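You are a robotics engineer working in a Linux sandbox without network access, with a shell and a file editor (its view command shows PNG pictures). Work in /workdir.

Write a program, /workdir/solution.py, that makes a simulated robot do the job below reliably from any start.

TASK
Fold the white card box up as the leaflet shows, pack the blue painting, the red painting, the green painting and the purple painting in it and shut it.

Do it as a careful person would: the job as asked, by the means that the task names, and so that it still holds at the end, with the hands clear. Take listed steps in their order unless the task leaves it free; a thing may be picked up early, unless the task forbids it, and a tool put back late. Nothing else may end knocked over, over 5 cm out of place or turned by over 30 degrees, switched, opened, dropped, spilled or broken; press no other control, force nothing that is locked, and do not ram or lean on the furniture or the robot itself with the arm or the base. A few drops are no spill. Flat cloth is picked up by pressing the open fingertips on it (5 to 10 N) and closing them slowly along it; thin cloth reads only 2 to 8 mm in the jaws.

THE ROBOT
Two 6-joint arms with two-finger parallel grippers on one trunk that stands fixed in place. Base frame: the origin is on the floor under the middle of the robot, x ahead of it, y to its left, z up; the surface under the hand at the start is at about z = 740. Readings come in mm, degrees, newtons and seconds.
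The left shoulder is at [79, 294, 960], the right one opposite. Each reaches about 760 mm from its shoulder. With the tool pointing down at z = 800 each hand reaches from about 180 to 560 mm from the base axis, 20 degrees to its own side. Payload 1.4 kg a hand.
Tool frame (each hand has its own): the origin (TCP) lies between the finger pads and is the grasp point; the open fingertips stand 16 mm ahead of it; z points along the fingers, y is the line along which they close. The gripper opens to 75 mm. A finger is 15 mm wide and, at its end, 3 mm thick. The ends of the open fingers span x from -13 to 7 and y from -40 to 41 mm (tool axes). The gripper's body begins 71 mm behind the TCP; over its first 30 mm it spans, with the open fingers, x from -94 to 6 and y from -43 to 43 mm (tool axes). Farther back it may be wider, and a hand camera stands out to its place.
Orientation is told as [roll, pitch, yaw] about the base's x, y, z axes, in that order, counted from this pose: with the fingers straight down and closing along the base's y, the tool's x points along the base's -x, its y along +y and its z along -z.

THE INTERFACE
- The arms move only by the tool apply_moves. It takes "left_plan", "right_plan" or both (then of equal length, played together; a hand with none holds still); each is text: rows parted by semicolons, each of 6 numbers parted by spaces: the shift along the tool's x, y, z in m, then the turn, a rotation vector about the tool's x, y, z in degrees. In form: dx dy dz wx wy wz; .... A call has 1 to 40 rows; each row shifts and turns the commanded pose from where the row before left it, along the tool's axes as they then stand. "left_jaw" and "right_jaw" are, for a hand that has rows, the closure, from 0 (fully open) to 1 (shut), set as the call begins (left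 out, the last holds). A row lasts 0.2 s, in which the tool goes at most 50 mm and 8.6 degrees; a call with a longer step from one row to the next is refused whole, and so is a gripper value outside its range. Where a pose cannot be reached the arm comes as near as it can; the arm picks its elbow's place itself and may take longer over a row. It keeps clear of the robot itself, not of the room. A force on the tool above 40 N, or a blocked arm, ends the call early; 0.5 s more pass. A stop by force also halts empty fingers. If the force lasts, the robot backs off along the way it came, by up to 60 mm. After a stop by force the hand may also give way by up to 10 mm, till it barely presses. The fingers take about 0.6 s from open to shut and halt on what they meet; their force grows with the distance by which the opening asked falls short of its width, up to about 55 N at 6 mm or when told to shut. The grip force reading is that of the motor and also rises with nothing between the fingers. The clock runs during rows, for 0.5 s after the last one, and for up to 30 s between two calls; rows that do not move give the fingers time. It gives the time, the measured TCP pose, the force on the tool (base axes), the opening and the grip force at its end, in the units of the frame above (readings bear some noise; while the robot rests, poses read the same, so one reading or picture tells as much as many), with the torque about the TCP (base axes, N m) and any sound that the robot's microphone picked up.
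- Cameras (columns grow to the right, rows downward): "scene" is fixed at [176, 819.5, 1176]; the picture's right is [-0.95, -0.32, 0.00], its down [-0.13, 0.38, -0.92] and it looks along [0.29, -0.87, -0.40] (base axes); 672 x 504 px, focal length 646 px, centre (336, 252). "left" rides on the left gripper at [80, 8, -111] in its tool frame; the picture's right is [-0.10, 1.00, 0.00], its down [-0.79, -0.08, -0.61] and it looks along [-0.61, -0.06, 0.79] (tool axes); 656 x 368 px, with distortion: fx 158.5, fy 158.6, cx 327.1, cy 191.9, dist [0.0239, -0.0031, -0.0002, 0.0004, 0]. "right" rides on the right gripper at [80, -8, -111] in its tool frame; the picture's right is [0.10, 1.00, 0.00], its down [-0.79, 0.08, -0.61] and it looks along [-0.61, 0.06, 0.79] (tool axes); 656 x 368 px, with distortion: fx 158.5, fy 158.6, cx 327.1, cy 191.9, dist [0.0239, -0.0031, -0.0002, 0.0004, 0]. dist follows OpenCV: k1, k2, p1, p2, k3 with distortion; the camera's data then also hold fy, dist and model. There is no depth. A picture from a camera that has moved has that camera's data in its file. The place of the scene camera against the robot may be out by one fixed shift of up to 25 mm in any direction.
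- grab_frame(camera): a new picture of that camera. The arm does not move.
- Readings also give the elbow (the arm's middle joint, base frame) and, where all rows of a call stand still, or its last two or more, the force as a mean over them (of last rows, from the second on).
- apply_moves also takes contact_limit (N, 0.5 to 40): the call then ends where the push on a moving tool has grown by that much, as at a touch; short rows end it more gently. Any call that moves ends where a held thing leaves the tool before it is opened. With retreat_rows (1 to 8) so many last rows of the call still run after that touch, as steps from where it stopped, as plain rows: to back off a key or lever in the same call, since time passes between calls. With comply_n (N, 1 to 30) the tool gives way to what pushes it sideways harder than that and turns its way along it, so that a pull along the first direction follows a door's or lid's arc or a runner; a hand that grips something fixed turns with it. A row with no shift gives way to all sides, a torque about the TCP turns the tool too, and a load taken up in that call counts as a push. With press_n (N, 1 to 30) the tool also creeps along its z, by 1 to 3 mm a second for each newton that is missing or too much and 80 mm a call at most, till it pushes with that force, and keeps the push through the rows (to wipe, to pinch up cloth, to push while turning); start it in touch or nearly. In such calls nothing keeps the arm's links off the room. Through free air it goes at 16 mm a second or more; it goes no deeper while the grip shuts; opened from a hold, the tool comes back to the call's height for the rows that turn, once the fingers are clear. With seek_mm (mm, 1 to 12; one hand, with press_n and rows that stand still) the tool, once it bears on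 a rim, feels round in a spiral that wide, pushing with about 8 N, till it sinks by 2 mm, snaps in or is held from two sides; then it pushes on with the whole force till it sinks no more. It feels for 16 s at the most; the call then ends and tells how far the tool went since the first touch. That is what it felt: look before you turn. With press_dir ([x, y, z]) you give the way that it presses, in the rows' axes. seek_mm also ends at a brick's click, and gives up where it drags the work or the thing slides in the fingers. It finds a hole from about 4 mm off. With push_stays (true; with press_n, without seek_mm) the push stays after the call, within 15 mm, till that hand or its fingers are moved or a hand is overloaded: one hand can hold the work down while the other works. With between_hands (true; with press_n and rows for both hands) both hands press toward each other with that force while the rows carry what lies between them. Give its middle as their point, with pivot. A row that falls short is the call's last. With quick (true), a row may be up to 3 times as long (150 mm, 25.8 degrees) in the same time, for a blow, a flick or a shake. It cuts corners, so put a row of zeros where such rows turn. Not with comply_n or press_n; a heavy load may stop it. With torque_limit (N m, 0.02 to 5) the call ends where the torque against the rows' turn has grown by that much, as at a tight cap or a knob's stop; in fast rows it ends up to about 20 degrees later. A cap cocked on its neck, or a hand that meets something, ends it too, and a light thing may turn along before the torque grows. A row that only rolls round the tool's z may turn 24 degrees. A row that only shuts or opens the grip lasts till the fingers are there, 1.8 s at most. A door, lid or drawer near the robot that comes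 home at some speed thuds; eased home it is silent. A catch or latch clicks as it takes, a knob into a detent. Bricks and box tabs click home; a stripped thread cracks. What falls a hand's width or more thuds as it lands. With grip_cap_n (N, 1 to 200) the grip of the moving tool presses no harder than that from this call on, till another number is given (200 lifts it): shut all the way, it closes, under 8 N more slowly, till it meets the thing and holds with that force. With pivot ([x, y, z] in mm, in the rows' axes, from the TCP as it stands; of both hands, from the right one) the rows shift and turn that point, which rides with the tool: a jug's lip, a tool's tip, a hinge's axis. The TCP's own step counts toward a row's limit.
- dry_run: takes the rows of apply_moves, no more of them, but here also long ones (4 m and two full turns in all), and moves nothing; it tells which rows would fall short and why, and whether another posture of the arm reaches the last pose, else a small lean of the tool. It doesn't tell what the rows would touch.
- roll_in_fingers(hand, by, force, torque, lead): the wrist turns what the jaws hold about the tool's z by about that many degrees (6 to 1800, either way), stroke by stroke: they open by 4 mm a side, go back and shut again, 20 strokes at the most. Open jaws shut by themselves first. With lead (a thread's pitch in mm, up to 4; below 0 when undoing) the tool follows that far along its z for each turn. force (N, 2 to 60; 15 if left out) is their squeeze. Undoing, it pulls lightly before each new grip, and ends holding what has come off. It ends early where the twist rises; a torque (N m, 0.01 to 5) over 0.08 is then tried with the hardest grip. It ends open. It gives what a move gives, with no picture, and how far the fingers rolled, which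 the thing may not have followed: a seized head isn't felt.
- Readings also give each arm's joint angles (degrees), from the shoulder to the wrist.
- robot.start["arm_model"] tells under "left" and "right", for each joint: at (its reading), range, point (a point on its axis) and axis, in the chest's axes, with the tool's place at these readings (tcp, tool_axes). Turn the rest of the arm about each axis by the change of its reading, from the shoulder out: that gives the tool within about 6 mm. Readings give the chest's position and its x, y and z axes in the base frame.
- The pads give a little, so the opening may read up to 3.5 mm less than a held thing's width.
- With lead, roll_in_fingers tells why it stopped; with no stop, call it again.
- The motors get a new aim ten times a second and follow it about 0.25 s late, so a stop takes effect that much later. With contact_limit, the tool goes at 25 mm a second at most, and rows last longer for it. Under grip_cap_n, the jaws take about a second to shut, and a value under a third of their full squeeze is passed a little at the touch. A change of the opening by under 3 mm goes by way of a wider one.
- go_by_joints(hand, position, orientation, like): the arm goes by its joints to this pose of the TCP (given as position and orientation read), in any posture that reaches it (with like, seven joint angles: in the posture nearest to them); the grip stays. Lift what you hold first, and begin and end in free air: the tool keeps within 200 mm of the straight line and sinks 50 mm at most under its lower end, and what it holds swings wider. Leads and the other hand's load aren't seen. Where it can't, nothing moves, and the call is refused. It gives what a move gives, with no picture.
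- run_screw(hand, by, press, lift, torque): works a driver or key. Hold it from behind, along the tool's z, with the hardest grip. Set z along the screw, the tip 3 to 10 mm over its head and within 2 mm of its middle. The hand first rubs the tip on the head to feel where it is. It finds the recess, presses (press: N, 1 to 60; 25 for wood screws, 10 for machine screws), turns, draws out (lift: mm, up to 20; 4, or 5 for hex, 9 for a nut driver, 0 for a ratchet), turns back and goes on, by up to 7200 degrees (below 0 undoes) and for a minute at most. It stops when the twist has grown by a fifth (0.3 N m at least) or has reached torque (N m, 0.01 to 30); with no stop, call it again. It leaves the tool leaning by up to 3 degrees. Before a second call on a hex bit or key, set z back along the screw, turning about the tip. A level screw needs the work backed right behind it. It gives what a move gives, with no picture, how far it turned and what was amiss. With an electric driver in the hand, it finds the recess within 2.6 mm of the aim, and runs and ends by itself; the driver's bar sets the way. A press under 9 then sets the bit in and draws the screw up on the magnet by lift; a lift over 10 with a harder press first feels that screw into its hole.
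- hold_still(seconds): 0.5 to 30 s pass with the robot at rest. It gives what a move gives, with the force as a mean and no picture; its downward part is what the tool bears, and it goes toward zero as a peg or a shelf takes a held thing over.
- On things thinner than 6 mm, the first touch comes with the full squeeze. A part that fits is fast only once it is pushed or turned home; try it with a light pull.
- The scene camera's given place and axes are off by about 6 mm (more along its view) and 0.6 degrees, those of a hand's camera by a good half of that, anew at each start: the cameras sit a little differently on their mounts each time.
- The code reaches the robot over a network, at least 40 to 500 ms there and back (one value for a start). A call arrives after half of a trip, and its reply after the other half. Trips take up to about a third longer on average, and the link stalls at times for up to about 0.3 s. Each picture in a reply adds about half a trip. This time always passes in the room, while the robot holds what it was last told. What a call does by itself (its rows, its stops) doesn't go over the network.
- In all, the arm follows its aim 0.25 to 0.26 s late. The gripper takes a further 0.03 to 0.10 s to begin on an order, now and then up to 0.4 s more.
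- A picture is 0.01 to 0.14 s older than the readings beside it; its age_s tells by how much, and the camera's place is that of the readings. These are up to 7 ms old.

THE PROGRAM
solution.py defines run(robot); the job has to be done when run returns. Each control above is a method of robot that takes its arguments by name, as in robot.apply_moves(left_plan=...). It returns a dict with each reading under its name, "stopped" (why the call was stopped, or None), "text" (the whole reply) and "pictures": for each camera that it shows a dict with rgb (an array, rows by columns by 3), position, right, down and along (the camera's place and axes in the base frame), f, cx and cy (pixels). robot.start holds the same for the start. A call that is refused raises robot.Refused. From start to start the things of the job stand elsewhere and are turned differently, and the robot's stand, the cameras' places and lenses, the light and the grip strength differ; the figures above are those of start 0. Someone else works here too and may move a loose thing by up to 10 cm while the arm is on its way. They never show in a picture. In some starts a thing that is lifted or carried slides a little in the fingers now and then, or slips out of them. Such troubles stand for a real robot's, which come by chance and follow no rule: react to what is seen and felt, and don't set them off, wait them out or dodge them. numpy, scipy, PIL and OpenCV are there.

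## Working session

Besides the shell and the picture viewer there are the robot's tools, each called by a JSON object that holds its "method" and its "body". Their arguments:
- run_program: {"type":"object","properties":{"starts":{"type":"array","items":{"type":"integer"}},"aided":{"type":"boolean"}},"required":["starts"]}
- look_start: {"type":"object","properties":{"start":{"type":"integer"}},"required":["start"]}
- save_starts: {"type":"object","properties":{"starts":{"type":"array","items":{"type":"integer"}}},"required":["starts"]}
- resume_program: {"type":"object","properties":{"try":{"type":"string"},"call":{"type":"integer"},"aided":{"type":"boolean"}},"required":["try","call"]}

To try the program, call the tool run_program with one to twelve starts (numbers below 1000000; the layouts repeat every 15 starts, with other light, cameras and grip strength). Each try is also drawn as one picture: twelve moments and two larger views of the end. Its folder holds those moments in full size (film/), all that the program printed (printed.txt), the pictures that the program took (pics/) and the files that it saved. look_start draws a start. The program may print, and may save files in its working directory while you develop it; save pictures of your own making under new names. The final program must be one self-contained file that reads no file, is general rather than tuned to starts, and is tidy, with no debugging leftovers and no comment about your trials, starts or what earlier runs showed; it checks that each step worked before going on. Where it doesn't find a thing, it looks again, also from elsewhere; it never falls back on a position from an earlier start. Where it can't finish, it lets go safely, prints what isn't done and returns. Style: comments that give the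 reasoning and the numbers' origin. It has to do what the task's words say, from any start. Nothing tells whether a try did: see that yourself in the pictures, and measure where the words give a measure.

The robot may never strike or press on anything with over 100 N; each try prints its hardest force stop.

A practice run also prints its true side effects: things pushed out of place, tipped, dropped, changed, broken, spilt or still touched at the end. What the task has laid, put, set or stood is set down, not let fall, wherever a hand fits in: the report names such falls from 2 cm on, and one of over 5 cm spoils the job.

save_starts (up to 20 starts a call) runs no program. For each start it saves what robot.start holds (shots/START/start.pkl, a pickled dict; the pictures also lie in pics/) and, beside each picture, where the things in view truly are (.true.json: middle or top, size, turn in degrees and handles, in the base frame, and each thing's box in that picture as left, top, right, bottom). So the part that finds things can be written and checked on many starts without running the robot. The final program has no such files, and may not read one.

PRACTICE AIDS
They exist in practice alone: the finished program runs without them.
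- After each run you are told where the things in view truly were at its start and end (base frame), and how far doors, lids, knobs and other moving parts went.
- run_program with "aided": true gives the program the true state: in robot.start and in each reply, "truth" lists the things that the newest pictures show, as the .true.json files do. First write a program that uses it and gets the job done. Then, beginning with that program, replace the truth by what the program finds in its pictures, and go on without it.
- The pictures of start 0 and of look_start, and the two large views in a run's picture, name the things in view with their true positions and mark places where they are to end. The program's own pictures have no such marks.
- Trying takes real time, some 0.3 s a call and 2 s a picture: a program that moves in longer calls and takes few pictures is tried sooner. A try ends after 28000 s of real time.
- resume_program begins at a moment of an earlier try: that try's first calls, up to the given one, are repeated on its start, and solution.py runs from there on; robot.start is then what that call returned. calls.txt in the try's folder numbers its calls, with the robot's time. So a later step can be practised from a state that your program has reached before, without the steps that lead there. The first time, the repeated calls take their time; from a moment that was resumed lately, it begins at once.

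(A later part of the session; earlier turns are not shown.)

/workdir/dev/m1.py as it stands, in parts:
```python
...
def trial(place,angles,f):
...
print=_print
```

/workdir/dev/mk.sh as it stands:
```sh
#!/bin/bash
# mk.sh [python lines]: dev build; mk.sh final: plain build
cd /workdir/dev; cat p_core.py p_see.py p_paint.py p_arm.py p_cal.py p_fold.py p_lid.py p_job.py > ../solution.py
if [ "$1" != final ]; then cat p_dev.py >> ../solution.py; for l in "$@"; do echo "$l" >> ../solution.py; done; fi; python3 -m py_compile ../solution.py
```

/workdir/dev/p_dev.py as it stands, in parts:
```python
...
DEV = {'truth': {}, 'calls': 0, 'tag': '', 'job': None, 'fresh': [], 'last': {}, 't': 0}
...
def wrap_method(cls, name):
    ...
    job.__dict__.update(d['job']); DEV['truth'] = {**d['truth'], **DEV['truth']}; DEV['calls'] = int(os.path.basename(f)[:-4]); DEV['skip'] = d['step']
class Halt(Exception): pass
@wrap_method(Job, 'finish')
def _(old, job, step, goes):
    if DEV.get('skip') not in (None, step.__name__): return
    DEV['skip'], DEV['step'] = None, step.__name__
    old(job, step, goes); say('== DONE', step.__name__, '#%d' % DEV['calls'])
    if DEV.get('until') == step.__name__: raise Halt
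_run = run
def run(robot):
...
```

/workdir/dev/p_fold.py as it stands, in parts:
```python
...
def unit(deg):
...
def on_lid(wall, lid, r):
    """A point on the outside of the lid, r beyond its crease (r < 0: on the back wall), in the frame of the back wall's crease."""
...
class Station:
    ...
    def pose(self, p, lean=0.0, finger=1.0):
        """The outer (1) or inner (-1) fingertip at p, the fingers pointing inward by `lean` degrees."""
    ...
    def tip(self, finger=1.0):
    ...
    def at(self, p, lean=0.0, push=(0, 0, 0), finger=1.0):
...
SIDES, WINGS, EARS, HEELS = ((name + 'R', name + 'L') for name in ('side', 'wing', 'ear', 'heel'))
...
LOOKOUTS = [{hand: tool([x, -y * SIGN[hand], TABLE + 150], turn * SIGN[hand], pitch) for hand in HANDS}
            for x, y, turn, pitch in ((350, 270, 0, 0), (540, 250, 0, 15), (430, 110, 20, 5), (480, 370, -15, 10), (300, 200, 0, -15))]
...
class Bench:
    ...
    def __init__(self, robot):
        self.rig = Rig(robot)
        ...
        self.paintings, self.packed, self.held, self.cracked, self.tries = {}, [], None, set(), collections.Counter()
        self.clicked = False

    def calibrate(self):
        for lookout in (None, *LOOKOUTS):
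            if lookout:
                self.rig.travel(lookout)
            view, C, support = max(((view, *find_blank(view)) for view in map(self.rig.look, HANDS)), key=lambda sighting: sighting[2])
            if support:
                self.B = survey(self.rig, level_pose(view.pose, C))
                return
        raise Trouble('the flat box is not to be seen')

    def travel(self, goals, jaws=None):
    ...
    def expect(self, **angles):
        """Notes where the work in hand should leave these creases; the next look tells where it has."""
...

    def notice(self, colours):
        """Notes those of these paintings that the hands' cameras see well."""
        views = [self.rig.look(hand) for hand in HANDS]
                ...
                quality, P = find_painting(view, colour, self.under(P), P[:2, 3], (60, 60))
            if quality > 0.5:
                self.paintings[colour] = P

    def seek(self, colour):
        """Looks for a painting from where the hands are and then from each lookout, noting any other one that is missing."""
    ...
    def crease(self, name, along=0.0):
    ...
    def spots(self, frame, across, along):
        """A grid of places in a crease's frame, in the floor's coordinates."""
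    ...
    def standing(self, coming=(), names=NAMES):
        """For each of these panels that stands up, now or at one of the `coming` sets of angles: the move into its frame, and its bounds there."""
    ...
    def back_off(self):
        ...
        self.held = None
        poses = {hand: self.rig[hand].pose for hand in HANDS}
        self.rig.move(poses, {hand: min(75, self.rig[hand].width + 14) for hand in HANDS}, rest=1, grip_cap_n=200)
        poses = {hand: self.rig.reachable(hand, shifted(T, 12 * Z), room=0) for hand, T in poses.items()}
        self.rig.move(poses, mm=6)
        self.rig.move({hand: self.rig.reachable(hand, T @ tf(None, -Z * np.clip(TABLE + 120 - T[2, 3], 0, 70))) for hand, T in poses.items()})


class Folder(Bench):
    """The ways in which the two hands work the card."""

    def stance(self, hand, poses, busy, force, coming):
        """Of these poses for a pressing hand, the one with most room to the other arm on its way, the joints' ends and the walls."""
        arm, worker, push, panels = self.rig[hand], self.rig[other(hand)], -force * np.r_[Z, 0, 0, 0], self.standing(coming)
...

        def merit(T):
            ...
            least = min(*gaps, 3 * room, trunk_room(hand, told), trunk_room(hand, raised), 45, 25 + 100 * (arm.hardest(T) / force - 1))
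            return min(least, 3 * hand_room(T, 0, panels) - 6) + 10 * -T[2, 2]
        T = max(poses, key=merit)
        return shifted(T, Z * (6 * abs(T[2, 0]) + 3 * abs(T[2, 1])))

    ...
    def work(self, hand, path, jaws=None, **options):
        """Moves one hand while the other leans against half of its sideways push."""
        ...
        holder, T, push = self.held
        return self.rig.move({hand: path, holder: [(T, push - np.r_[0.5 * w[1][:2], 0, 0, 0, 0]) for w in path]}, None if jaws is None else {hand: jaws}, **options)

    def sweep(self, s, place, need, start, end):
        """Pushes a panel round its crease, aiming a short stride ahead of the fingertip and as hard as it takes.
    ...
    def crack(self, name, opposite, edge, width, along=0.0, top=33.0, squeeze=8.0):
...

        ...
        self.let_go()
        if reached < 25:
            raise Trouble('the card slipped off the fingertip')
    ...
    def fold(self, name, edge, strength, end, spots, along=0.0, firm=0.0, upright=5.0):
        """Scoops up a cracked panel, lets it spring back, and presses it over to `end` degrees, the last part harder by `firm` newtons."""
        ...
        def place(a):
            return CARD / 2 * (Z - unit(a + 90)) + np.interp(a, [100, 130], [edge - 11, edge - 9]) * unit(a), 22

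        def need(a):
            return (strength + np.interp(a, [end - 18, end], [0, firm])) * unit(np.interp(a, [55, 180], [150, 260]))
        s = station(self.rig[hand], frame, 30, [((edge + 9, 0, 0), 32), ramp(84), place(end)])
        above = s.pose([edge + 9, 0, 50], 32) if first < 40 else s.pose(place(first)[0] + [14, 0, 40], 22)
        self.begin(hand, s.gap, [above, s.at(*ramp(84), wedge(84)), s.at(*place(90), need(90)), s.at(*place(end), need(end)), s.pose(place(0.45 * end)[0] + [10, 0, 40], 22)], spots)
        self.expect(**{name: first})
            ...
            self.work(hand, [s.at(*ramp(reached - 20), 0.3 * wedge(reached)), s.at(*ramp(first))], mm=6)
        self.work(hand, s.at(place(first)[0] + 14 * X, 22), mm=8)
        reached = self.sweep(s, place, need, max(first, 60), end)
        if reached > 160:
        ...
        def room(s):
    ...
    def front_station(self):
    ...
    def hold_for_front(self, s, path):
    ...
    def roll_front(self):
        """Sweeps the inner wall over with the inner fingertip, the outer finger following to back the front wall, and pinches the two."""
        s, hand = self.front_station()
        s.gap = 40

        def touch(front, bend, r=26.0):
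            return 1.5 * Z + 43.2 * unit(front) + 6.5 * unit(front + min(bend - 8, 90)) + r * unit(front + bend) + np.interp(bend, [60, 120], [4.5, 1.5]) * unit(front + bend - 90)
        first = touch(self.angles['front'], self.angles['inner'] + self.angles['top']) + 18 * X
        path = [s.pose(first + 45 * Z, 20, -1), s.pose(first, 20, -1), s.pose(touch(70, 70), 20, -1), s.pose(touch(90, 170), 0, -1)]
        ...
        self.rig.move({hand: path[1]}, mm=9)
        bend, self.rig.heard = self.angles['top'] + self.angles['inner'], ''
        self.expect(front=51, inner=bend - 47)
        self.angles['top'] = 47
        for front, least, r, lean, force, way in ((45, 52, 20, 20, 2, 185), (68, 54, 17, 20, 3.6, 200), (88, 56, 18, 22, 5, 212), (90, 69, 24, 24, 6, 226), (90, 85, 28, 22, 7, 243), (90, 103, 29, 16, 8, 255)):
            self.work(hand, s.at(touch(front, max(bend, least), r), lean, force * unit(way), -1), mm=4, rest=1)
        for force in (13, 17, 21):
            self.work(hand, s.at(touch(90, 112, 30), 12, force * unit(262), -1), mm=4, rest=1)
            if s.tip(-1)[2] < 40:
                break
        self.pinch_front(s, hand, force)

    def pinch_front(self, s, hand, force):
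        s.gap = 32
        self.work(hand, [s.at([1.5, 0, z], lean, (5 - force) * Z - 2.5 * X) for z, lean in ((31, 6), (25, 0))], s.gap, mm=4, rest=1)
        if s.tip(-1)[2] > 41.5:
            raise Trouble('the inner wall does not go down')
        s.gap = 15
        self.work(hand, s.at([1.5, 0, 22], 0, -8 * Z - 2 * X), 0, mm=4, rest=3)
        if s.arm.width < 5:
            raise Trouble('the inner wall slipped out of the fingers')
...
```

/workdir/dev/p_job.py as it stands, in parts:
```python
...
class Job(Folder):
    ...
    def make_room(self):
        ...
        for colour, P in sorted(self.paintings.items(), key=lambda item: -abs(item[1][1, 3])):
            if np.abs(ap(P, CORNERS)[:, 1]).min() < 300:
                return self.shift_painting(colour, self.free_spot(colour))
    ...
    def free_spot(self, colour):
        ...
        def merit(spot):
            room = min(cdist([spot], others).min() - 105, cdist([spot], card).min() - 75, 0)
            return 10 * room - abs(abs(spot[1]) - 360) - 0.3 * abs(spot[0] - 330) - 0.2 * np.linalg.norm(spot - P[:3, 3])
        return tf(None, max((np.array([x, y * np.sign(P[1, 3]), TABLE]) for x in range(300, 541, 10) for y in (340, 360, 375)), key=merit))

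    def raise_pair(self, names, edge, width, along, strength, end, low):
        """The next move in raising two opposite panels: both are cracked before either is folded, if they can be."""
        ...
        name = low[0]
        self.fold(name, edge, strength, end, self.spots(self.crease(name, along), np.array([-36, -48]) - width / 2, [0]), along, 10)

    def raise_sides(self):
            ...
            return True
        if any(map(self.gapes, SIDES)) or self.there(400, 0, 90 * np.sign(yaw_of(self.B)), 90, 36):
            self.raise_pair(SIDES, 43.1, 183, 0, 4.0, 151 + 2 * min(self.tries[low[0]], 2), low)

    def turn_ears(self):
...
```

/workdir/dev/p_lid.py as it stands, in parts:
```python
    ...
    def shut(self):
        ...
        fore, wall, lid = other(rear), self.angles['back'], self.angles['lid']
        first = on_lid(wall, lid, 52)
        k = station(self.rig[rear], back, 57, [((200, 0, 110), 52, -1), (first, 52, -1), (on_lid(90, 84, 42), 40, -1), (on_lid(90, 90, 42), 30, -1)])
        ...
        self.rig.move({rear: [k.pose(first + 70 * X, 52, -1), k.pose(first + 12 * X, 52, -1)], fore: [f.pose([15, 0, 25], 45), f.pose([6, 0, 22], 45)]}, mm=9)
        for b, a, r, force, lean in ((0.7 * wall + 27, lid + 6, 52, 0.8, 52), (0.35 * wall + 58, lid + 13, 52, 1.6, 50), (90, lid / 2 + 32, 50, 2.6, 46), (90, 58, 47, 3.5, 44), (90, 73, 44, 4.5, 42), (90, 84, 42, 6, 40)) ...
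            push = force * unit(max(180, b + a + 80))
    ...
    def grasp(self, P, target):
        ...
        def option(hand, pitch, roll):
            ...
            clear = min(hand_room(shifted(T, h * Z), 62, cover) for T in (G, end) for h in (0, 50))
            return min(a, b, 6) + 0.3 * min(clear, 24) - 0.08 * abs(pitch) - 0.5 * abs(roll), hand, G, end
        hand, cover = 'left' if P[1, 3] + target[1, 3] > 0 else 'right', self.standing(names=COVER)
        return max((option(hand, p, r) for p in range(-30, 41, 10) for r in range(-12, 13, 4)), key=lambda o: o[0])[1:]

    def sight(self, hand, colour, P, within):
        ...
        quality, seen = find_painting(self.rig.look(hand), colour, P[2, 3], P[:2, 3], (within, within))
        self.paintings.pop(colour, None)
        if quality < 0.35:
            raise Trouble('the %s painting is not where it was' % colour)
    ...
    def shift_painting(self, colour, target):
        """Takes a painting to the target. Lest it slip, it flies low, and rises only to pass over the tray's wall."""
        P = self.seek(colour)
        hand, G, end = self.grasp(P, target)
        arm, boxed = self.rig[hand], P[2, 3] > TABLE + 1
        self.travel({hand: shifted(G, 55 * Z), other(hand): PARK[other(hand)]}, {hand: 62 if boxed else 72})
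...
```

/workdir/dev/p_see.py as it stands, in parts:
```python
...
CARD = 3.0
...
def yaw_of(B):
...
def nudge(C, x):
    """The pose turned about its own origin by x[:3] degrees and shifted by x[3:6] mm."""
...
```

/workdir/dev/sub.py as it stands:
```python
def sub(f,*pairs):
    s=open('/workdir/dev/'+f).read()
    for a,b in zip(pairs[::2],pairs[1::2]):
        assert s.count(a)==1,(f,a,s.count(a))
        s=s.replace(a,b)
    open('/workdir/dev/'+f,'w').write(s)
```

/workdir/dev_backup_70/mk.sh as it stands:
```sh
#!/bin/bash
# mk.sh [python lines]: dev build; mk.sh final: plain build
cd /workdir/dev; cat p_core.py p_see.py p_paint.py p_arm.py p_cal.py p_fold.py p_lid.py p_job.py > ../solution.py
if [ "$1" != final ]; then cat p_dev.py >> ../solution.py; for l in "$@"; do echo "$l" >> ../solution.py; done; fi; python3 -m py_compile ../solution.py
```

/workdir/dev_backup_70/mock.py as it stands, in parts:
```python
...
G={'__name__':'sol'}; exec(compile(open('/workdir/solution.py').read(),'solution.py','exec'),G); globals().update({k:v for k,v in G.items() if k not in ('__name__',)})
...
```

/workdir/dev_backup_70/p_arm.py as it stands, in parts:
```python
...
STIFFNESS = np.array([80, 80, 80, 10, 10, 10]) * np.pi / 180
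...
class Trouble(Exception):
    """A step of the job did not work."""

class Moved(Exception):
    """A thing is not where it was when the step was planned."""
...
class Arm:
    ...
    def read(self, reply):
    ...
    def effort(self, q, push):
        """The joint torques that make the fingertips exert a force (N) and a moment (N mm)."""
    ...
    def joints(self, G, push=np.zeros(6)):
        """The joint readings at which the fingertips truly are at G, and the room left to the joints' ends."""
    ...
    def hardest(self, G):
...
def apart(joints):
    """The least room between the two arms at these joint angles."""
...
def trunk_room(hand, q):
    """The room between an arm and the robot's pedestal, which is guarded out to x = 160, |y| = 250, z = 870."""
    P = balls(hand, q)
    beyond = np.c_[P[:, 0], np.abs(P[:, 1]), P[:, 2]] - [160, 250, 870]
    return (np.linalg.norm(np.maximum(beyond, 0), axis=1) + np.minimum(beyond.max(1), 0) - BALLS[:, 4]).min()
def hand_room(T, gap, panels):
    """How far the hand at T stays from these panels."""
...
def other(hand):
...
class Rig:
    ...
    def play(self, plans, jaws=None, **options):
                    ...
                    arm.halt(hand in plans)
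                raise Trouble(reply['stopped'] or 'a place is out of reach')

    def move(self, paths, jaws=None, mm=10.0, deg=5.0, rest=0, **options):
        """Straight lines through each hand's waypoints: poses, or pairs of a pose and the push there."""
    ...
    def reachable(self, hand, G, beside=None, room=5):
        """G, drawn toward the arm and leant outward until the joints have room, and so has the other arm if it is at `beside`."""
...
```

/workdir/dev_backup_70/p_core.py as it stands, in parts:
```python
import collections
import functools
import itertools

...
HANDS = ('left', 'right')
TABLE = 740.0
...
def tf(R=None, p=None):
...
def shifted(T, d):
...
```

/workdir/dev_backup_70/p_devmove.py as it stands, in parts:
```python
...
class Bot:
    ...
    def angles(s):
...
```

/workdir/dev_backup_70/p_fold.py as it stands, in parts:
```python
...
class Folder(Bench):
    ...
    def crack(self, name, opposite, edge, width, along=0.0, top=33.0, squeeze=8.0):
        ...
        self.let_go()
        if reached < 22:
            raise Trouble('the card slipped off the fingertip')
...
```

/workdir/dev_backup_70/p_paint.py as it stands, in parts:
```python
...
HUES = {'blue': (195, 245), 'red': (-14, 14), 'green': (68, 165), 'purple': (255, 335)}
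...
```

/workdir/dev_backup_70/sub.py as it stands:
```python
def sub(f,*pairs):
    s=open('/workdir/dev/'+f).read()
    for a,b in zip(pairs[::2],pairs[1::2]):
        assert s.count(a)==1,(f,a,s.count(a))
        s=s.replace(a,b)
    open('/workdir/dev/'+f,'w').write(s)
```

```bash
cd /workdir/dev; python3 - <<'E'
from sub import sub
sub('p_fold.py','if reached < 25:','if reached < 22:',
"""        def need(a):
            return (strength + np.interp(a, [end - 18, end], [0, firm])) * unit(np.interp(a, [55, 180], [150, 260]))
""","""        def need(a):
            \"\"\"The push grows as the crease is bent from its rest: a full push in free air would swing the soft wrist over the edge.\"\"\"
            bent = np.clip((a - first) / (0.67 * first + 13), 0.1, 1)
            return (bent * strength + np.interp(a, [end - 18, end], [0, firm])) * unit(np.interp(a, [55, 180], [150, 260]))
""",
"s.at(place(first)[0] + 14 * X, 22), mm=8)\n        reached = self.sweep(s, place, need, max(first, 60), end)",
"s.at(place(first)[0] + 12 * X - 2 * Z, 22), mm=8)\n        reached = self.sweep(s, place, need, first, end)",
# roll
"""(90, 85, 28, 22, 7, 243), (90, 103, 29, 16, 8, 255)):""","""(90, 85, 28, 22, 7, 243)):""",
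"""        for force in (13, 17, 21):
            self.work(hand, s.at(touch(90, 112, 30), 12, force * unit(262), -1), mm=4, rest=1)
            if s.tip(-1)[2] < 40:
                break
        self.pinch_front(s, hand, force)

    def pinch_front(self, s, hand, force):
        s.gap = 32
        self.work(hand, [s.at([1.5, 0, z], lean, (5 - force) * Z - 2.5 * X)""",
"""        for least, lean, force in ((103, 16, 8), (107, 14, 11), (112, 12, 15), (112, 12, 20)):
            self.work(hand, s.at(touch(90, least, 29), lean, force * unit(least + 152), -1), mm=4, rest=1)
            if s.tip(-1)[2] < 42:
                break
        self.bend = np.interp(s.tip(-1)[2], [20, 45], [72, 52])
        self.pinch_front(s, hand, 3 if s.tip(-1)[2] < 32 else force - 5)

    def pinch_front(self, s, hand, press):
        s.gap = 32
        self.work(hand, [s.at([1.5, 0, z], lean, -press * Z - 2.5 * X)""",
"""        s.gap = 15
        self.work(hand, s.at([1.5, 0, 22], 0, -8 * Z - 2 * X), 0, mm=4, rest=3)
""","""        s.gap, self.bend = 15, 90
        self.work(hand, s.at([1.5, 0, 22], 0, -8 * Z - 2 * X), 0, mm=4, rest=3)
""",
"first = touch(self.angles['front'], self.angles['inner'] + self.angles['top']) + 18 * X","first = touch(self.angles['front'], self.bend) + 18 * X",
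"bend, self.rig.heard = self.angles['top'] + self.angles['inner'], ''","bend, self.rig.heard = self.bend, ''",
"self.clicked = False\n\n    def calibrate","self.clicked, self.bend = False, 46.0\n\n    def calibrate",
"""        return self.rig.move({hand: path, holder: [(T, push - np.r_[0.5 * w[1][:2], 0, 0, 0, 0]) for w in path]}, None if jaws is None else {hand: jaws}, **options)
""","""        for way in (path, path[-1:], path[-1:]):
            with contextlib.suppress(Slip):
                return self.rig.move({hand: way, holder: [(T, push - np.r_[0.5 * w[1][:2], 0, 0, 0, 0]) for w in way]}, None if jaws is None else {hand: jaws}, **options)
""",
"""        poses = {hand: self.rig[hand].pose for hand in HANDS}
        self.rig.move(poses, {hand: min(75, self.rig[hand].width + 14) for hand in HANDS}, rest=1, grip_cap_n=200)
        poses = {hand: self.rig.reachable(hand, shifted(T, 12 * Z), room=0) for hand, T in poses.items()}
        self.rig.move(poses, mm=6)
        self.rig.move({hand: self.rig.reachable(hand, T @ tf(None, -Z * np.clip(TABLE + 120 - T[2, 3], 0, 70))) for hand, T in poses.items()})
""","""        poses = {hand: self.rig[hand].pose for hand in HANDS}
        with contextlib.suppress(Trouble):
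            self.rig.move(poses, {hand: min(75, self.rig[hand].width + 14) for hand in HANDS}, rest=1, grip_cap_n=200)
        poses = {hand: self.rig.reachable(hand, shifted(T, 12 * Z), room=0) for hand, T in poses.items()}
        with contextlib.suppress(Trouble):
            self.rig.move(poses, mm=6)
        for hand, T in poses.items():
            rise = np.clip(TABLE + 120 - T[2, 3], 0, 70)
            ways = [self.rig.reachable(hand, shifted(T, rise * way)) for way in (-T[:3, 2], Z, Z + 0.5 * X)]
            with contextlib.suppress(Trouble):
                self.rig.move({hand: max(ways, key=lambda G: min(self.rig[hand].room(G), 2))})
""",
"""    def notice(self, colours):""","""    def notice(self, colours, least=0.5):""",
"if quality > 0.5:","if quality > least:",
"""        for lookout in (None, *LOOKOUTS):
            if colour in self.paintings:
                break
            if lookout:
                self.travel(lookout, dict.fromkeys(HANDS, 75))
            self.notice(set(HUES) - set(self.paintings))
""","""        for least, lookout in itertools.product((0.5, 0.3), (None, *LOOKOUTS)):
            if colour in self.paintings:
                break
            if lookout:
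                self.travel(lookout, dict.fromkeys(HANDS, 75))
            self.notice(set(HUES) - set(self.paintings) if least > 0.4 else [colour], least)
""")
sub('p_core.py','import collections\n','import collections\nimport contextlib\n')
sub('p_arm.py','''class Moved(Exception):''','''class Slip(Trouble):
    """The controller stopped a move because a panel that touched both fingers has left one of them."""


class Moved(Exception):''',
"raise Trouble(reply['stopped'] or 'a place is out of reach')","raise (Slip if 'left the tool' in reply['text'] else Trouble)(reply['stopped'] or 'a place is out of reach')",
"x = 160, |y| = 250, z = 870.","x = 160, |y| = 430, z = 875.","[160, 250, 870]","[160, 430, 875]")
sub('p_lid.py',"first = on_lid(wall, lid, 52)","first = on_lid(wall, lid, 47)",
"((0.7 * wall + 27, lid + 6, 52, 0.8, 52), (0.35 * wall + 58, lid + 13, 52, 1.6, 50), (90, lid / 2 + 32, 50, 2.6, 46), (90, 58, 47, 3.5, 44), (90, 73, 44, 4.5, 42), (90, 84, 42, 6, 40))",
"((0.7 * wall + 27, lid + 6, 47, 0.8, 52), (0.35 * wall + 58, lid + 13, 46, 1.6, 50), (90, lid / 2 + 32, 45, 2.7, 46), (90, 58, 44, 3.7, 44), (90, 73, 43, 4.6, 42), (90, 84, 42, 6, 40))",
"0.3 * min(clear, 24)","0.3 * min(clear, 18)","for p in range(-30, 41, 10)","for p in range(-30, 41, 5)","if quality < 0.35:","if quality < 0.28:")
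sub('p_job.py',".min() < 300:",".min() < 330:",
"return 10 * room - abs(abs(spot[1]) - 360) - 0.3 * abs(spot[0] - 330) - 0.2 * np.linalg.norm(spot - P[:3, 3])",
"return 10 * room - 0.3 * abs(spot[0] - 375) - 0.2 * np.linalg.norm(spot - P[:3, 3])",
"max((np.array([x, y * np.sign(P[1, 3]), TABLE]) for x in range(300, 541, 10) for y in (340, 360, 375)), key=merit)",
"max((np.array([x, 375 * np.sign(P[1, 3]), TABLE]) for x in range(365, 586, 10)), key=merit)",
"""            self.raise_pair(SIDES, 43.1, 183, 0, 4.0, 151 + 2 * min(self.tries[low[0]], 2), low)
""","""            self.raise_pair(SIDES, 43.1, 183, 0, 4.0, 154 + 2 * min(self.tries[low[0]], 1), low)
            for side, *ears in zip(SIDES, EARS, HEELS):
                if side == low[0] and self.angles[side] > 60:
                    self.angles.update(dict.fromkeys(ears, -15.0))
                    self.unsure += [(ear,) for ear in ears]
""",
"""np.array([-36, -48]) - width / 2, [0]), along, 10)
""","""np.array([-36, -42, -48]) - width / 2, [0]), along, 10)
        self.unsure += [(panel,) for panel in names if panel != name and self.angles[panel] > 15]
""")
E
./mk.sh "DEV['most']=3"; cat > /tmp/hs.py <<'E'
import sys; part=int(sys.argv[1]); exec(open('/workdir/dev/m1.py').read())
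class Stop(Exception): pass
res=[]
old=G['Folder'].stance
def st(job,hand,poses,busy,force,coming):
    T=old(job,hand,poses,busy,force,coming); arm,worker=job.rig[hand],job.rig[other(hand)]
    q=arm.joints(T)[0]; told=q+arm.effort(q,-force*np.r_[Z,0,0,0])/STIFFNESS
    gap=min(apart({hand:j,worker.hand:w}) for j in (q,told) for P,e in map(waypoint,busy) for w0 in [worker.joints(P)[0]] for w in (w0,w0+worker.effort(w0,e)/STIFFNESS))
    res.append('w%2.0f g%3.0f h%2.0f'%(hand_room(T,0,job.standing(coming)),gap,arm.hardest(T))); raise Stop
G['Folder'].stance=st
import itertools
for x,y,yaw in list(itertools.product((390,440),(-60,0,60),(-110,-100,-90,-80,-70)))[part::4]:
    res.clear()
    for a,b in (('sideL','sideR'),('sideR','sideL')):
        try: trial((x,y,yaw),{a:6,b:83},lambda j: j.fold(a,43.1,4.0,154,j.spots(j.crease(a,0),np.array([-36,-42,-48])-91.5,[0]),0,10))
        except Stop: pass
    print(x,y,yaw,*res,sep=' | ')
E
for p in 0 1 2 3; do python3 /tmp/hs.py $p & done | sort -n -k1,1 -k3,3 -k5,5; nproc
```

```text
390 | -60 | -110 | w13 g  2 h31 | w 4 g  7 h34
390 | -60 | -100 | w 9 g  7 h31 | w 5 g  8 h31
390 | -60 | -90 | w20 g  6 h19 | w 8 g  8 h24
390 | -60 | -80 | w13 g  4 h30 | w18 g  2 h18
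390 | -60 | -70 | w 9 g 10 h38 | w21 g -1 h17
390 | 0 | -110 | w19 g  1 h20 | w11 g  7 h27
390 | 0 | -100 | w11 g  5 h28 | w 4 g  7 h36
390 | 0 | -90 | w 6 g  6 h26 | w 6 g  6 h26
390 | 0 | -80 | w 4 g  7 h36 | w11 g  5 h28
390 | 0 | -70 | w11 g  7 h27 | w19 g  1 h20
390 | 60 | -110 | w21 g -1 h17 | w 9 g 10 h38
390 | 60 | -100 | w18 g  2 h18 | w13 g  4 h30
390 | 60 | -90 | w 8 g  8 h24 | w20 g  6 h19
390 | 60 | -80 | w 5 g  8 h31 | w 9 g  7 h31
390 | 60 | -70 | w 4 g  7 h34 | w13 g  2 h31
440 | -60 | -110 | w13 g  5 h26 | w11 g  5 h19
440 | -60 | -100 | w 2 g  6 h24 | w 4 g  5 h28
440 | -60 | -90 | w 5 g  3 h27 | w 7 g  8 h21
440 | -60 | -80 | w11 g  6 h27 | w14 g  7 h16
440 | -60 | -70 | w 6 g 10 h26 | w 4 g -2 h15
440 | 0 | -110 | w 3 g  1 h18 | w 9 g  9 h24
440 | 0 | -100 | w11 g  7 h24 | w 4 g  4 h31
440 | 0 | -90 | w 3 g  2 h32 | w 3 g  2 h32
440 | 0 | -80 | w 4 g  4 h31 | w11 g  7 h24
440 | 0 | -70 | w 9 g  9 h24 | w 3 g  1 h18
440 | 60 | -110 | w 4 g -2 h15 | w 6 g 10 h26
440 | 60 | -100 | w14 g  7 h16 | w11 g  6 h27
440 | 60 | -90 | w 7 g  8 h21 | w 5 g  3 h27
440 | 60 | -80 | w 4 g  5 h28 | w 2 g  6 h24
440 | 60 | -70 | w11 g  5 h19 | w13 g  5 h26
2
```

```bash
cd /workdir/dev; python3 - <<'E'
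from sub import sub
sub('p_fold.py',"""        T = max(poses, key=merit)
""","""        def polished(T):
            for step in (10, 10, 5, 5, 2.5):
                turned = [nudge(T, np.r_[step * way, 0, 0, 0]) for way in (X, -X, Y, -Y, Z, -Z)]
                T = max([T] + [G for G in turned if G[2, 2] < -0.85], key=merit)
            return T
        T = max(map(polished, sorted(poses, key=merit)[-4:]), key=merit)
""","- 6) + 10 * -T[2, 2]\n","- 6) + 10 * -T[2, 2]\n\n")
E
./mk.sh "DEV['most']=3"; sed -i 's/(390,440),(-60,0,60),(-110,-100,-90,-80,-70)/(360,400,440),(-50,0,50),(-105,-90,-75)/; s/::4/::2/' /tmp/hs.py; time (for p in 0 1; do python3 /tmp/hs.py $p & done | sort -n -k1,1 -k3,3 -k5,5)
```

```text
360 | -50 | -105 | w14 g 12 h23 | w 6 g 13 h32
360 | -50 | -90 | w16 g 13 h20 | w14 g 14 h19
360 | -50 | -75 | w10 g 16 h32 | w20 g  5 h17
360 | 0 | -105 | w18 g  7 h25 | w 7 g 10 h34
360 | 0 | -90 | w 7 g 10 h28 | w 7 g 10 h28
360 | 0 | -75 | w 7 g 10 h34 | w18 g  7 h25
360 | 50 | -105 | w20 g  5 h17 | w10 g 16 h32
360 | 50 | -90 | w14 g 14 h19 | w16 g 13 h20
360 | 50 | -75 | w 6 g 13 h32 | w14 g 12 h23
400 | -50 | -105 | w12 g 11 h20 | w 7 g 10 h19
400 | -50 | -90 | w 6 g  8 h27 | w12 g 12 h18
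400 | -50 | -75 | w 9 g 15 h32 | w19 g  3 h19
400 | 0 | -105 | w10 g 12 h19 | w 6 g  9 h33
400 | 0 | -90 | w14 g 14 h20 | w14 g 14 h20
400 | 0 | -75 | w 6 g  9 h33 | w10 g 12 h19
400 | 50 | -105 | w19 g  3 h19 | w 9 g 15 h32
400 | 50 | -90 | w12 g 12 h18 | w 6 g  8 h27
400 | 50 | -75 | w 7 g 10 h19 | w12 g 11 h20
440 | -50 | -105 | w11 g  8 h24 | w 9 g  9 h18
440 | -50 | -90 | w 8 g  7 h26 | w 9 g  9 h19
440 | -50 | -75 | w 9 g 14 h31 | w 5 g  2 h17
440 | 0 | -105 | w11 g  8 h18 | w14 g 15 h19
440 | 0 | -90 | w 5 g  7 h20 | w 5 g  7 h20
440 | 0 | -75 | w14 g 15 h19 | w11 g  8 h18
440 | 50 | -105 | w 5 g  2 h17 | w 9 g 14 h31
440 | 50 | -90 | w 9 g  9 h19 | w 8 g  7 h26
440 | 50 | -75 | w 9 g  9 h18 | w11 g  8 h24
real	0m28.408s
user	0m0.003s
sys	0m0.000s
```

```bash
cd /workdir/dev; python3 - <<'E'
from sub import sub
sub('p_fold.py',"np.interp(a, [100, 130], [edge - 11, edge - 9]) * unit(a), 22","np.interp(a, [100, 130], [edge - 11, edge - 9]) * unit(a), np.interp(a, [95, 140], [22, 31])")
sub('p_job.py',"90 * np.sign(yaw_of(self.B)), 90, 36)","90 * np.sign(yaw_of(self.B)), 70, 22)")
E
./mk.sh "DEV['most']=3"; sed -i 's/(360,400,440)/(400,450)/' /tmp/hs.py; (for p in 0 1; do python3 /tmp/hs.py $p & done | sort -n -k1,1 -k3,3 -k5,5); for s in 4 5 9 11; do python3 mock.py $s & [ $s = 5 ] && wait; done; wait; grep -h '!!' /tmp/mock{4,5,9,11}/log.txt; grep -h -A1 '^== #.*fold:\(wingL\|flap\)' /tmp/mock4/log.txt
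```

```text
400 | -50 | -105 | w13 g 16 h21 | w 8 g 13 h31
400 | -50 | -90 | w 8 g 11 h28 | w11 g 16 h22
400 | -50 | -75 | w11 g 14 h33 | w 6 g 12 h26
400 | 0 | -105 | w 7 g 12 h28 | w 6 g 11 h38
400 | 0 | -90 | w 7 g 13 h29 | w 7 g 13 h29
400 | 0 | -75 | w 6 g 11 h38 | w 7 g 12 h28
400 | 50 | -105 | w 6 g 12 h26 | w11 g 14 h33
400 | 50 | -90 | w11 g 16 h22 | w 8 g 11 h28
400 | 50 | -75 | w 8 g 13 h31 | w13 g 16 h21
450 | -50 | -105 | w12 g 15 h19 | w 7 g 12 h19
450 | -50 | -90 | w 6 g  9 h33 | w 7 g 12 h24
450 | -50 | -75 | w 8 g 11 h28 | w 6 g  9 h18
450 | 0 | -105 | w11 g 12 h18 | w 7 g 12 h27
450 | 0 | -90 | w 9 g 10 h19 | w 9 g 10 h19
450 | 0 | -75 | w 7 g 12 h27 | w11 g 12 h18
450 | 50 | -105 | w 6 g  9 h18 | w 8 g 11 h28
450 | 50 | -90 | w 7 g 12 h24 | w 6 g  9 h33
450 | 50 | -75 | w 7 g 12 h19 | w12 g 15 h19
The box is folded, packed and shut.
start 5 sim 966 cpu 36 fold:sideL h12 t50 tr88 j35 r57; carry:420,0,-90 h175 t93 tr91 j1 r9
The box is folded, packed and shut.
start 4 sim 964 cpu 37 fold:sideL h12 t50 tr88 j35 r57; carry:420,0,-90 h175 t93 tr91 j1 r9
The box is folded, packed and shut.
start 11 sim 937 cpu 36 carry:420,0,-90 h175 t93 tr91 j1 r9
The box is folded, packed and shut.
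start 9 sim 966 cpu 37 fold:sideL h12 t50 tr88 j35 r57; carry:420,0,-90 h175 t93 tr91 j1 r9
!! The box is folded, packed and shut.
!! The box is folded, packed and shut.
!! The box is folded, packed and shut.
!! The box is folded, packed and shut.
== #305 t639 cpu26 fold:wingL
 hold right [48 189 6] axis [-5. 0. -9.] x [9. -2. -5.] walls 7 hardest 20 room 42
--
== #347 t727 cpu29 fold:flap
 hold right [-30 160 5] axis [3. 3. -9.] x [-5. 8. 1.] walls 8 hardest 18 room 23
```

```bash
cd /workdir/dev; python3 - <<'E'
from sub import sub
sub('p_fold.py',"3 * hand_room(T, 0, panels) - 6)","2 * hand_room(T, 0, panels) - 7)")
s=open('p_fold.py').read()
a=s.index("        first = touch(self.angles['front'], self.bend)"); b=s.index("        for least, lean, force in ((103")
s=s[:a]+'''
        def prop(front):
            return CARD / 2 * (Z + unit(front - 90)) + 36 * unit(front)
        front, bend = self.angles['front'], self.bend
        sharp = bend > 60
        s.gap, first = (72, (prop(front) + 16 * X, 52, 1)) if sharp else (40, (touch(front, bend) + 18 * X, 20, -1))
        path = [shifted(s.pose(*first), 45 * Z), s.pose(*first), s.pose(prop(88), 22), s.pose(touch(90, 170), 0, -1)]
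        if self.held:
            self.rig.move({hand: path[0]}, {hand: s.gap})
        else:
            self.hold_for_front(s, path)
        self.rig.move({hand: path[1]}, mm=9)
        self.rig.heard = ''
        self.expect(front=51, inner=bend - 47)
        self.angles['top'] = 47
        if sharp:
            for front, s.gap, lean, force in ((62, 72, 50, 1.5), (78, 66, 45, 3.5), (89, 50, 36, 4.5)):
                self.work(hand, s.at(prop(front), lean, -force * X), s.gap, mm=4, rest=1)
        else:
            for front, least, r, lean, force, way in ((45, 52, 20, 20, 2, 185), (68, 54, 17, 20, 3.6, 200), (88, 56, 18, 22, 5, 212), (90, 69, 24, 24, 6, 226)):
                self.work(hand, s.at(touch(front, max(bend, least), r), lean, force * unit(way), -1), mm=4, rest=1)
        s.gap = 40
        self.work(hand, s.at(touch(90, 85, 28), 22, 7 * unit(243), -1), s.gap, mm=4, rest=1)
'''+s[b:]
s=s.replace("""        s, hand = self.front_station()
        s.gap = 40

        def touch""","""        s, hand = self.front_station()

        def touch""")
open('p_fold.py','w').write(s)
s=open('p_dev.py').read()
s=s.replace("class Halt(Exception): pass\n","""class Halt(Exception): pass
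START = int(re.findall(r'\\d+', os.getcwd())[-1])
for _n in ('pinch_front', 'seat_front'):
    @wrap_method(Job, _n)
    def _(old, job, *a, _n=_n):
        if START in DEV.get(_n, ()): DEV[_n] = (); raise Trouble('INJECTED')
        return old(job, *a)
""")
open('p_dev.py','w').write(s)
E
./mk.sh "DEV['most']=3" "DEV['pinch_front']=(23,25,8)" "DEV['seat_front']=(28,13)"; (ALL=1 python3 mock.py 8 lock_front & ALL=1 python3 mock.py 13 lock_front; wait) | grep -oE "(roll_front|recover|crease_roll) [^;]*|Tr.*|Not.*"; grep -E "CLOSE" /tmp/mock8/log.txt | head
```

```text
Trying again, as INJECTED.
crease_roll h45 t31 tr99 j23 r32
roll_front h18 t31 tr100 j22 r51
recover h29 t32 tr107 j29 r57
Trying again, as INJECTED.
Trying again, as a place is out of the right arm's reach.
Trying again, as a place is out of the right arm's reach.
Trying again, as a place is out of the right arm's reach.
Trying again, as a place is out of the right arm's reach.
Trying again, as a place is out of the right arm's reach.
Trying again, as a place is out of the right arm's reach.
Trying again, as a place is out of the right arm's reach.
crease_roll h45 t31 tr99 j23 r32
roll_front h9 t31 tr81 j23 r54
recover h47 t32 tr106 j18 r51
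 CLOSE [11.4 75.6 88.2 38.1 68.9] fold:sideL ['fold:1344', 'sweep:1273', 'work:1261', 'move:837']
 CLOSE [11.5 68.6 89.1 38.1 69.8] fold:sideL ['fold:1344', 'sweep:1273', 'work:1261', 'move:837']
 CLOSE [11.7 71.4 86.1 38.1 66.8] fold:sideL ['_:1956', 'fold:1350', 'work:1261', 'move:837']
 CLOSE [11.6 64.4 84.2 33. 62.7] roll_front ['_:1977', 'pinch_front:1523', 'work:1261', 'move:837']
 CLOSE [8.8 64.3 83.5 33. 63.5] roll_front ['_:1977', 'seat_front:1543', 'work:1261', 'move:837']
 CLOSE [10.9 64.2 83.5 33. 64.3] roll_front ['_:1977', 'seat_front:1545', 'work:1261', 'move:837']
 CLOSE [9.5 100.1 122.9 32.8 60.1] roll_front ['_:1977', 'seat_front:1556', 'let_go:1193', 'move:837']
```

```bash
cd /workdir/dev; grep -A14 INJECTED /tmp/mock13/log.txt | cut -c1-150 | head -30
```

```text
!! Trying again, as INJECTED.
== #231 t500 cpu23 recover
#232 recover l[1 51 5] e[0 0 0] F[0 0 0] w24 r[-9 -61 22] e[0 0 0] F[0 0 0] w24 
#233 recover l[1 51 18] e[0 0 0] F[0 0 0] w24 r[-9 -61 34] e[0 0 0] F[0 0 0] w24 
#234 recover l[-1 80 81] e[0 0 0] F[0 0 0] w24 
#235 recover r[-9 -61 104] e[0 0 0] F[0 0 0] w24 
== #237 t508 cpu24 roll_front
 hold left [0 50 5] axis [0. -3. -10.] x [-7. -7. 2.] walls 17 hardest 22 room 31
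#238 roll_front r[-8 -87 102] e[0 0 0] F[0 0 0] w72 l[1 51 65] e[0 0 0] F[0 0 0] w10 
#239 roll_front l[0 50 8] e[0 0 0] F[0 0 0] w10 
#240 roll_front l[0 50 5] e[0 0 0] F[0 0 20] w10 
#241 roll_front r[-8 -87 57] e[0 0 0] F[0 0 0] w72 
#242 roll_front r[-8 -65 60] e[0 0 0] F[0 -2 0] w72 
#243 roll_front r[-8 -54 60] e[0 0 0] F[0 -4 0] w66 
#244 roll_front r[-8 -51 52] e[0 0 0] F[0 -4 0] w50 
```

```bash
cd /workdir/dev; grep -B12 -m1 "out of the right" /tmp/mock{8,13}/log.txt | cut -c1-170 | head -30
```

```text
/tmp/mock8/log.txt-#222 roll_front r[-8 -72 56] e[0 0 0] F[0 -4 3] w40 
/tmp/mock8/log.txt-#223 roll_front r[-8 -61 52] e[0 0 0] F[0 -4 4] w40 
/tmp/mock8/log.txt-#224 roll_front r[-9 -54 44] e[-1 0 0] F[0 -3 6] w40 
/tmp/mock8/log.txt-#225 roll_front r[-8 -53 34] e[-1 0 0] F[0 -2 8] w40 
/tmp/mock8/log.txt-!! Trying again, as INJECTED.
/tmp/mock8/log.txt-== #225 t492 cpu23 recover
/tmp/mock8/log.txt-#226 recover l[0 51 5] e[1 0 0] F[0 0 0] w24 r[-9 -53 34] e[1 -1 0] F[0 0 0] w54 
/tmp/mock8/log.txt-#227 recover l[1 51 17] e[1 0 0] F[0 0 0] w24 r[-8 -54 46] e[0 -1 0] F[0 0 0] w54 
/tmp/mock8/log.txt-#228 recover l[-1 80 81] e[0 0 0] F[0 0 0] w24 
/tmp/mock8/log.txt-#229 recover r[-9 -72 114] e[0 0 0] F[0 0 0] w54 
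/tmp/mock8/log.txt-#231 PAINT purple 0.91 [724 -183 740] -46 
/tmp/mock8/log.txt-== #231 t500 cpu24 shift_painting:purple
/tmp/mock8/log.txt:!! Trying again, as a place is out of the right arm's reach.
```

```bash
cd /workdir/dev; python3 - <<'E'
from sub import sub
sub('p_fold.py',"s.pose(prop(88), 22), s.pose(touch(90, 170), 0, -1)]","s.pose(prop(88), 22), s.pose([-20, 0, 5], 0, -1)]")
sub('p_lid.py',"""        P = self.seek(colour)
""","""        P = self.seek(colour)
        del self.paintings[colour]
""","        self.paintings.pop(colour, None)\n","")
E
./mk.sh "DEV['most']=3" "DEV['pinch_front']=(23,25)" "DEV['seat_front']=(28,13)"; ALL=1 python3 mock.py 13 | grep -oE "(roll_front|recover|crease_roll) [^;]*|Tr.*|Not.*|The box.*"; cp -r /workdir/dev /workdir/dev_backup_72
```

```text
Trying again, as INJECTED.
The box is folded, packed and shut.
crease_roll h45 t31 tr99 j23 r32
roll_front h18 t31 tr100 j22 r51
recover h29 t32 tr107 j29 r57
```

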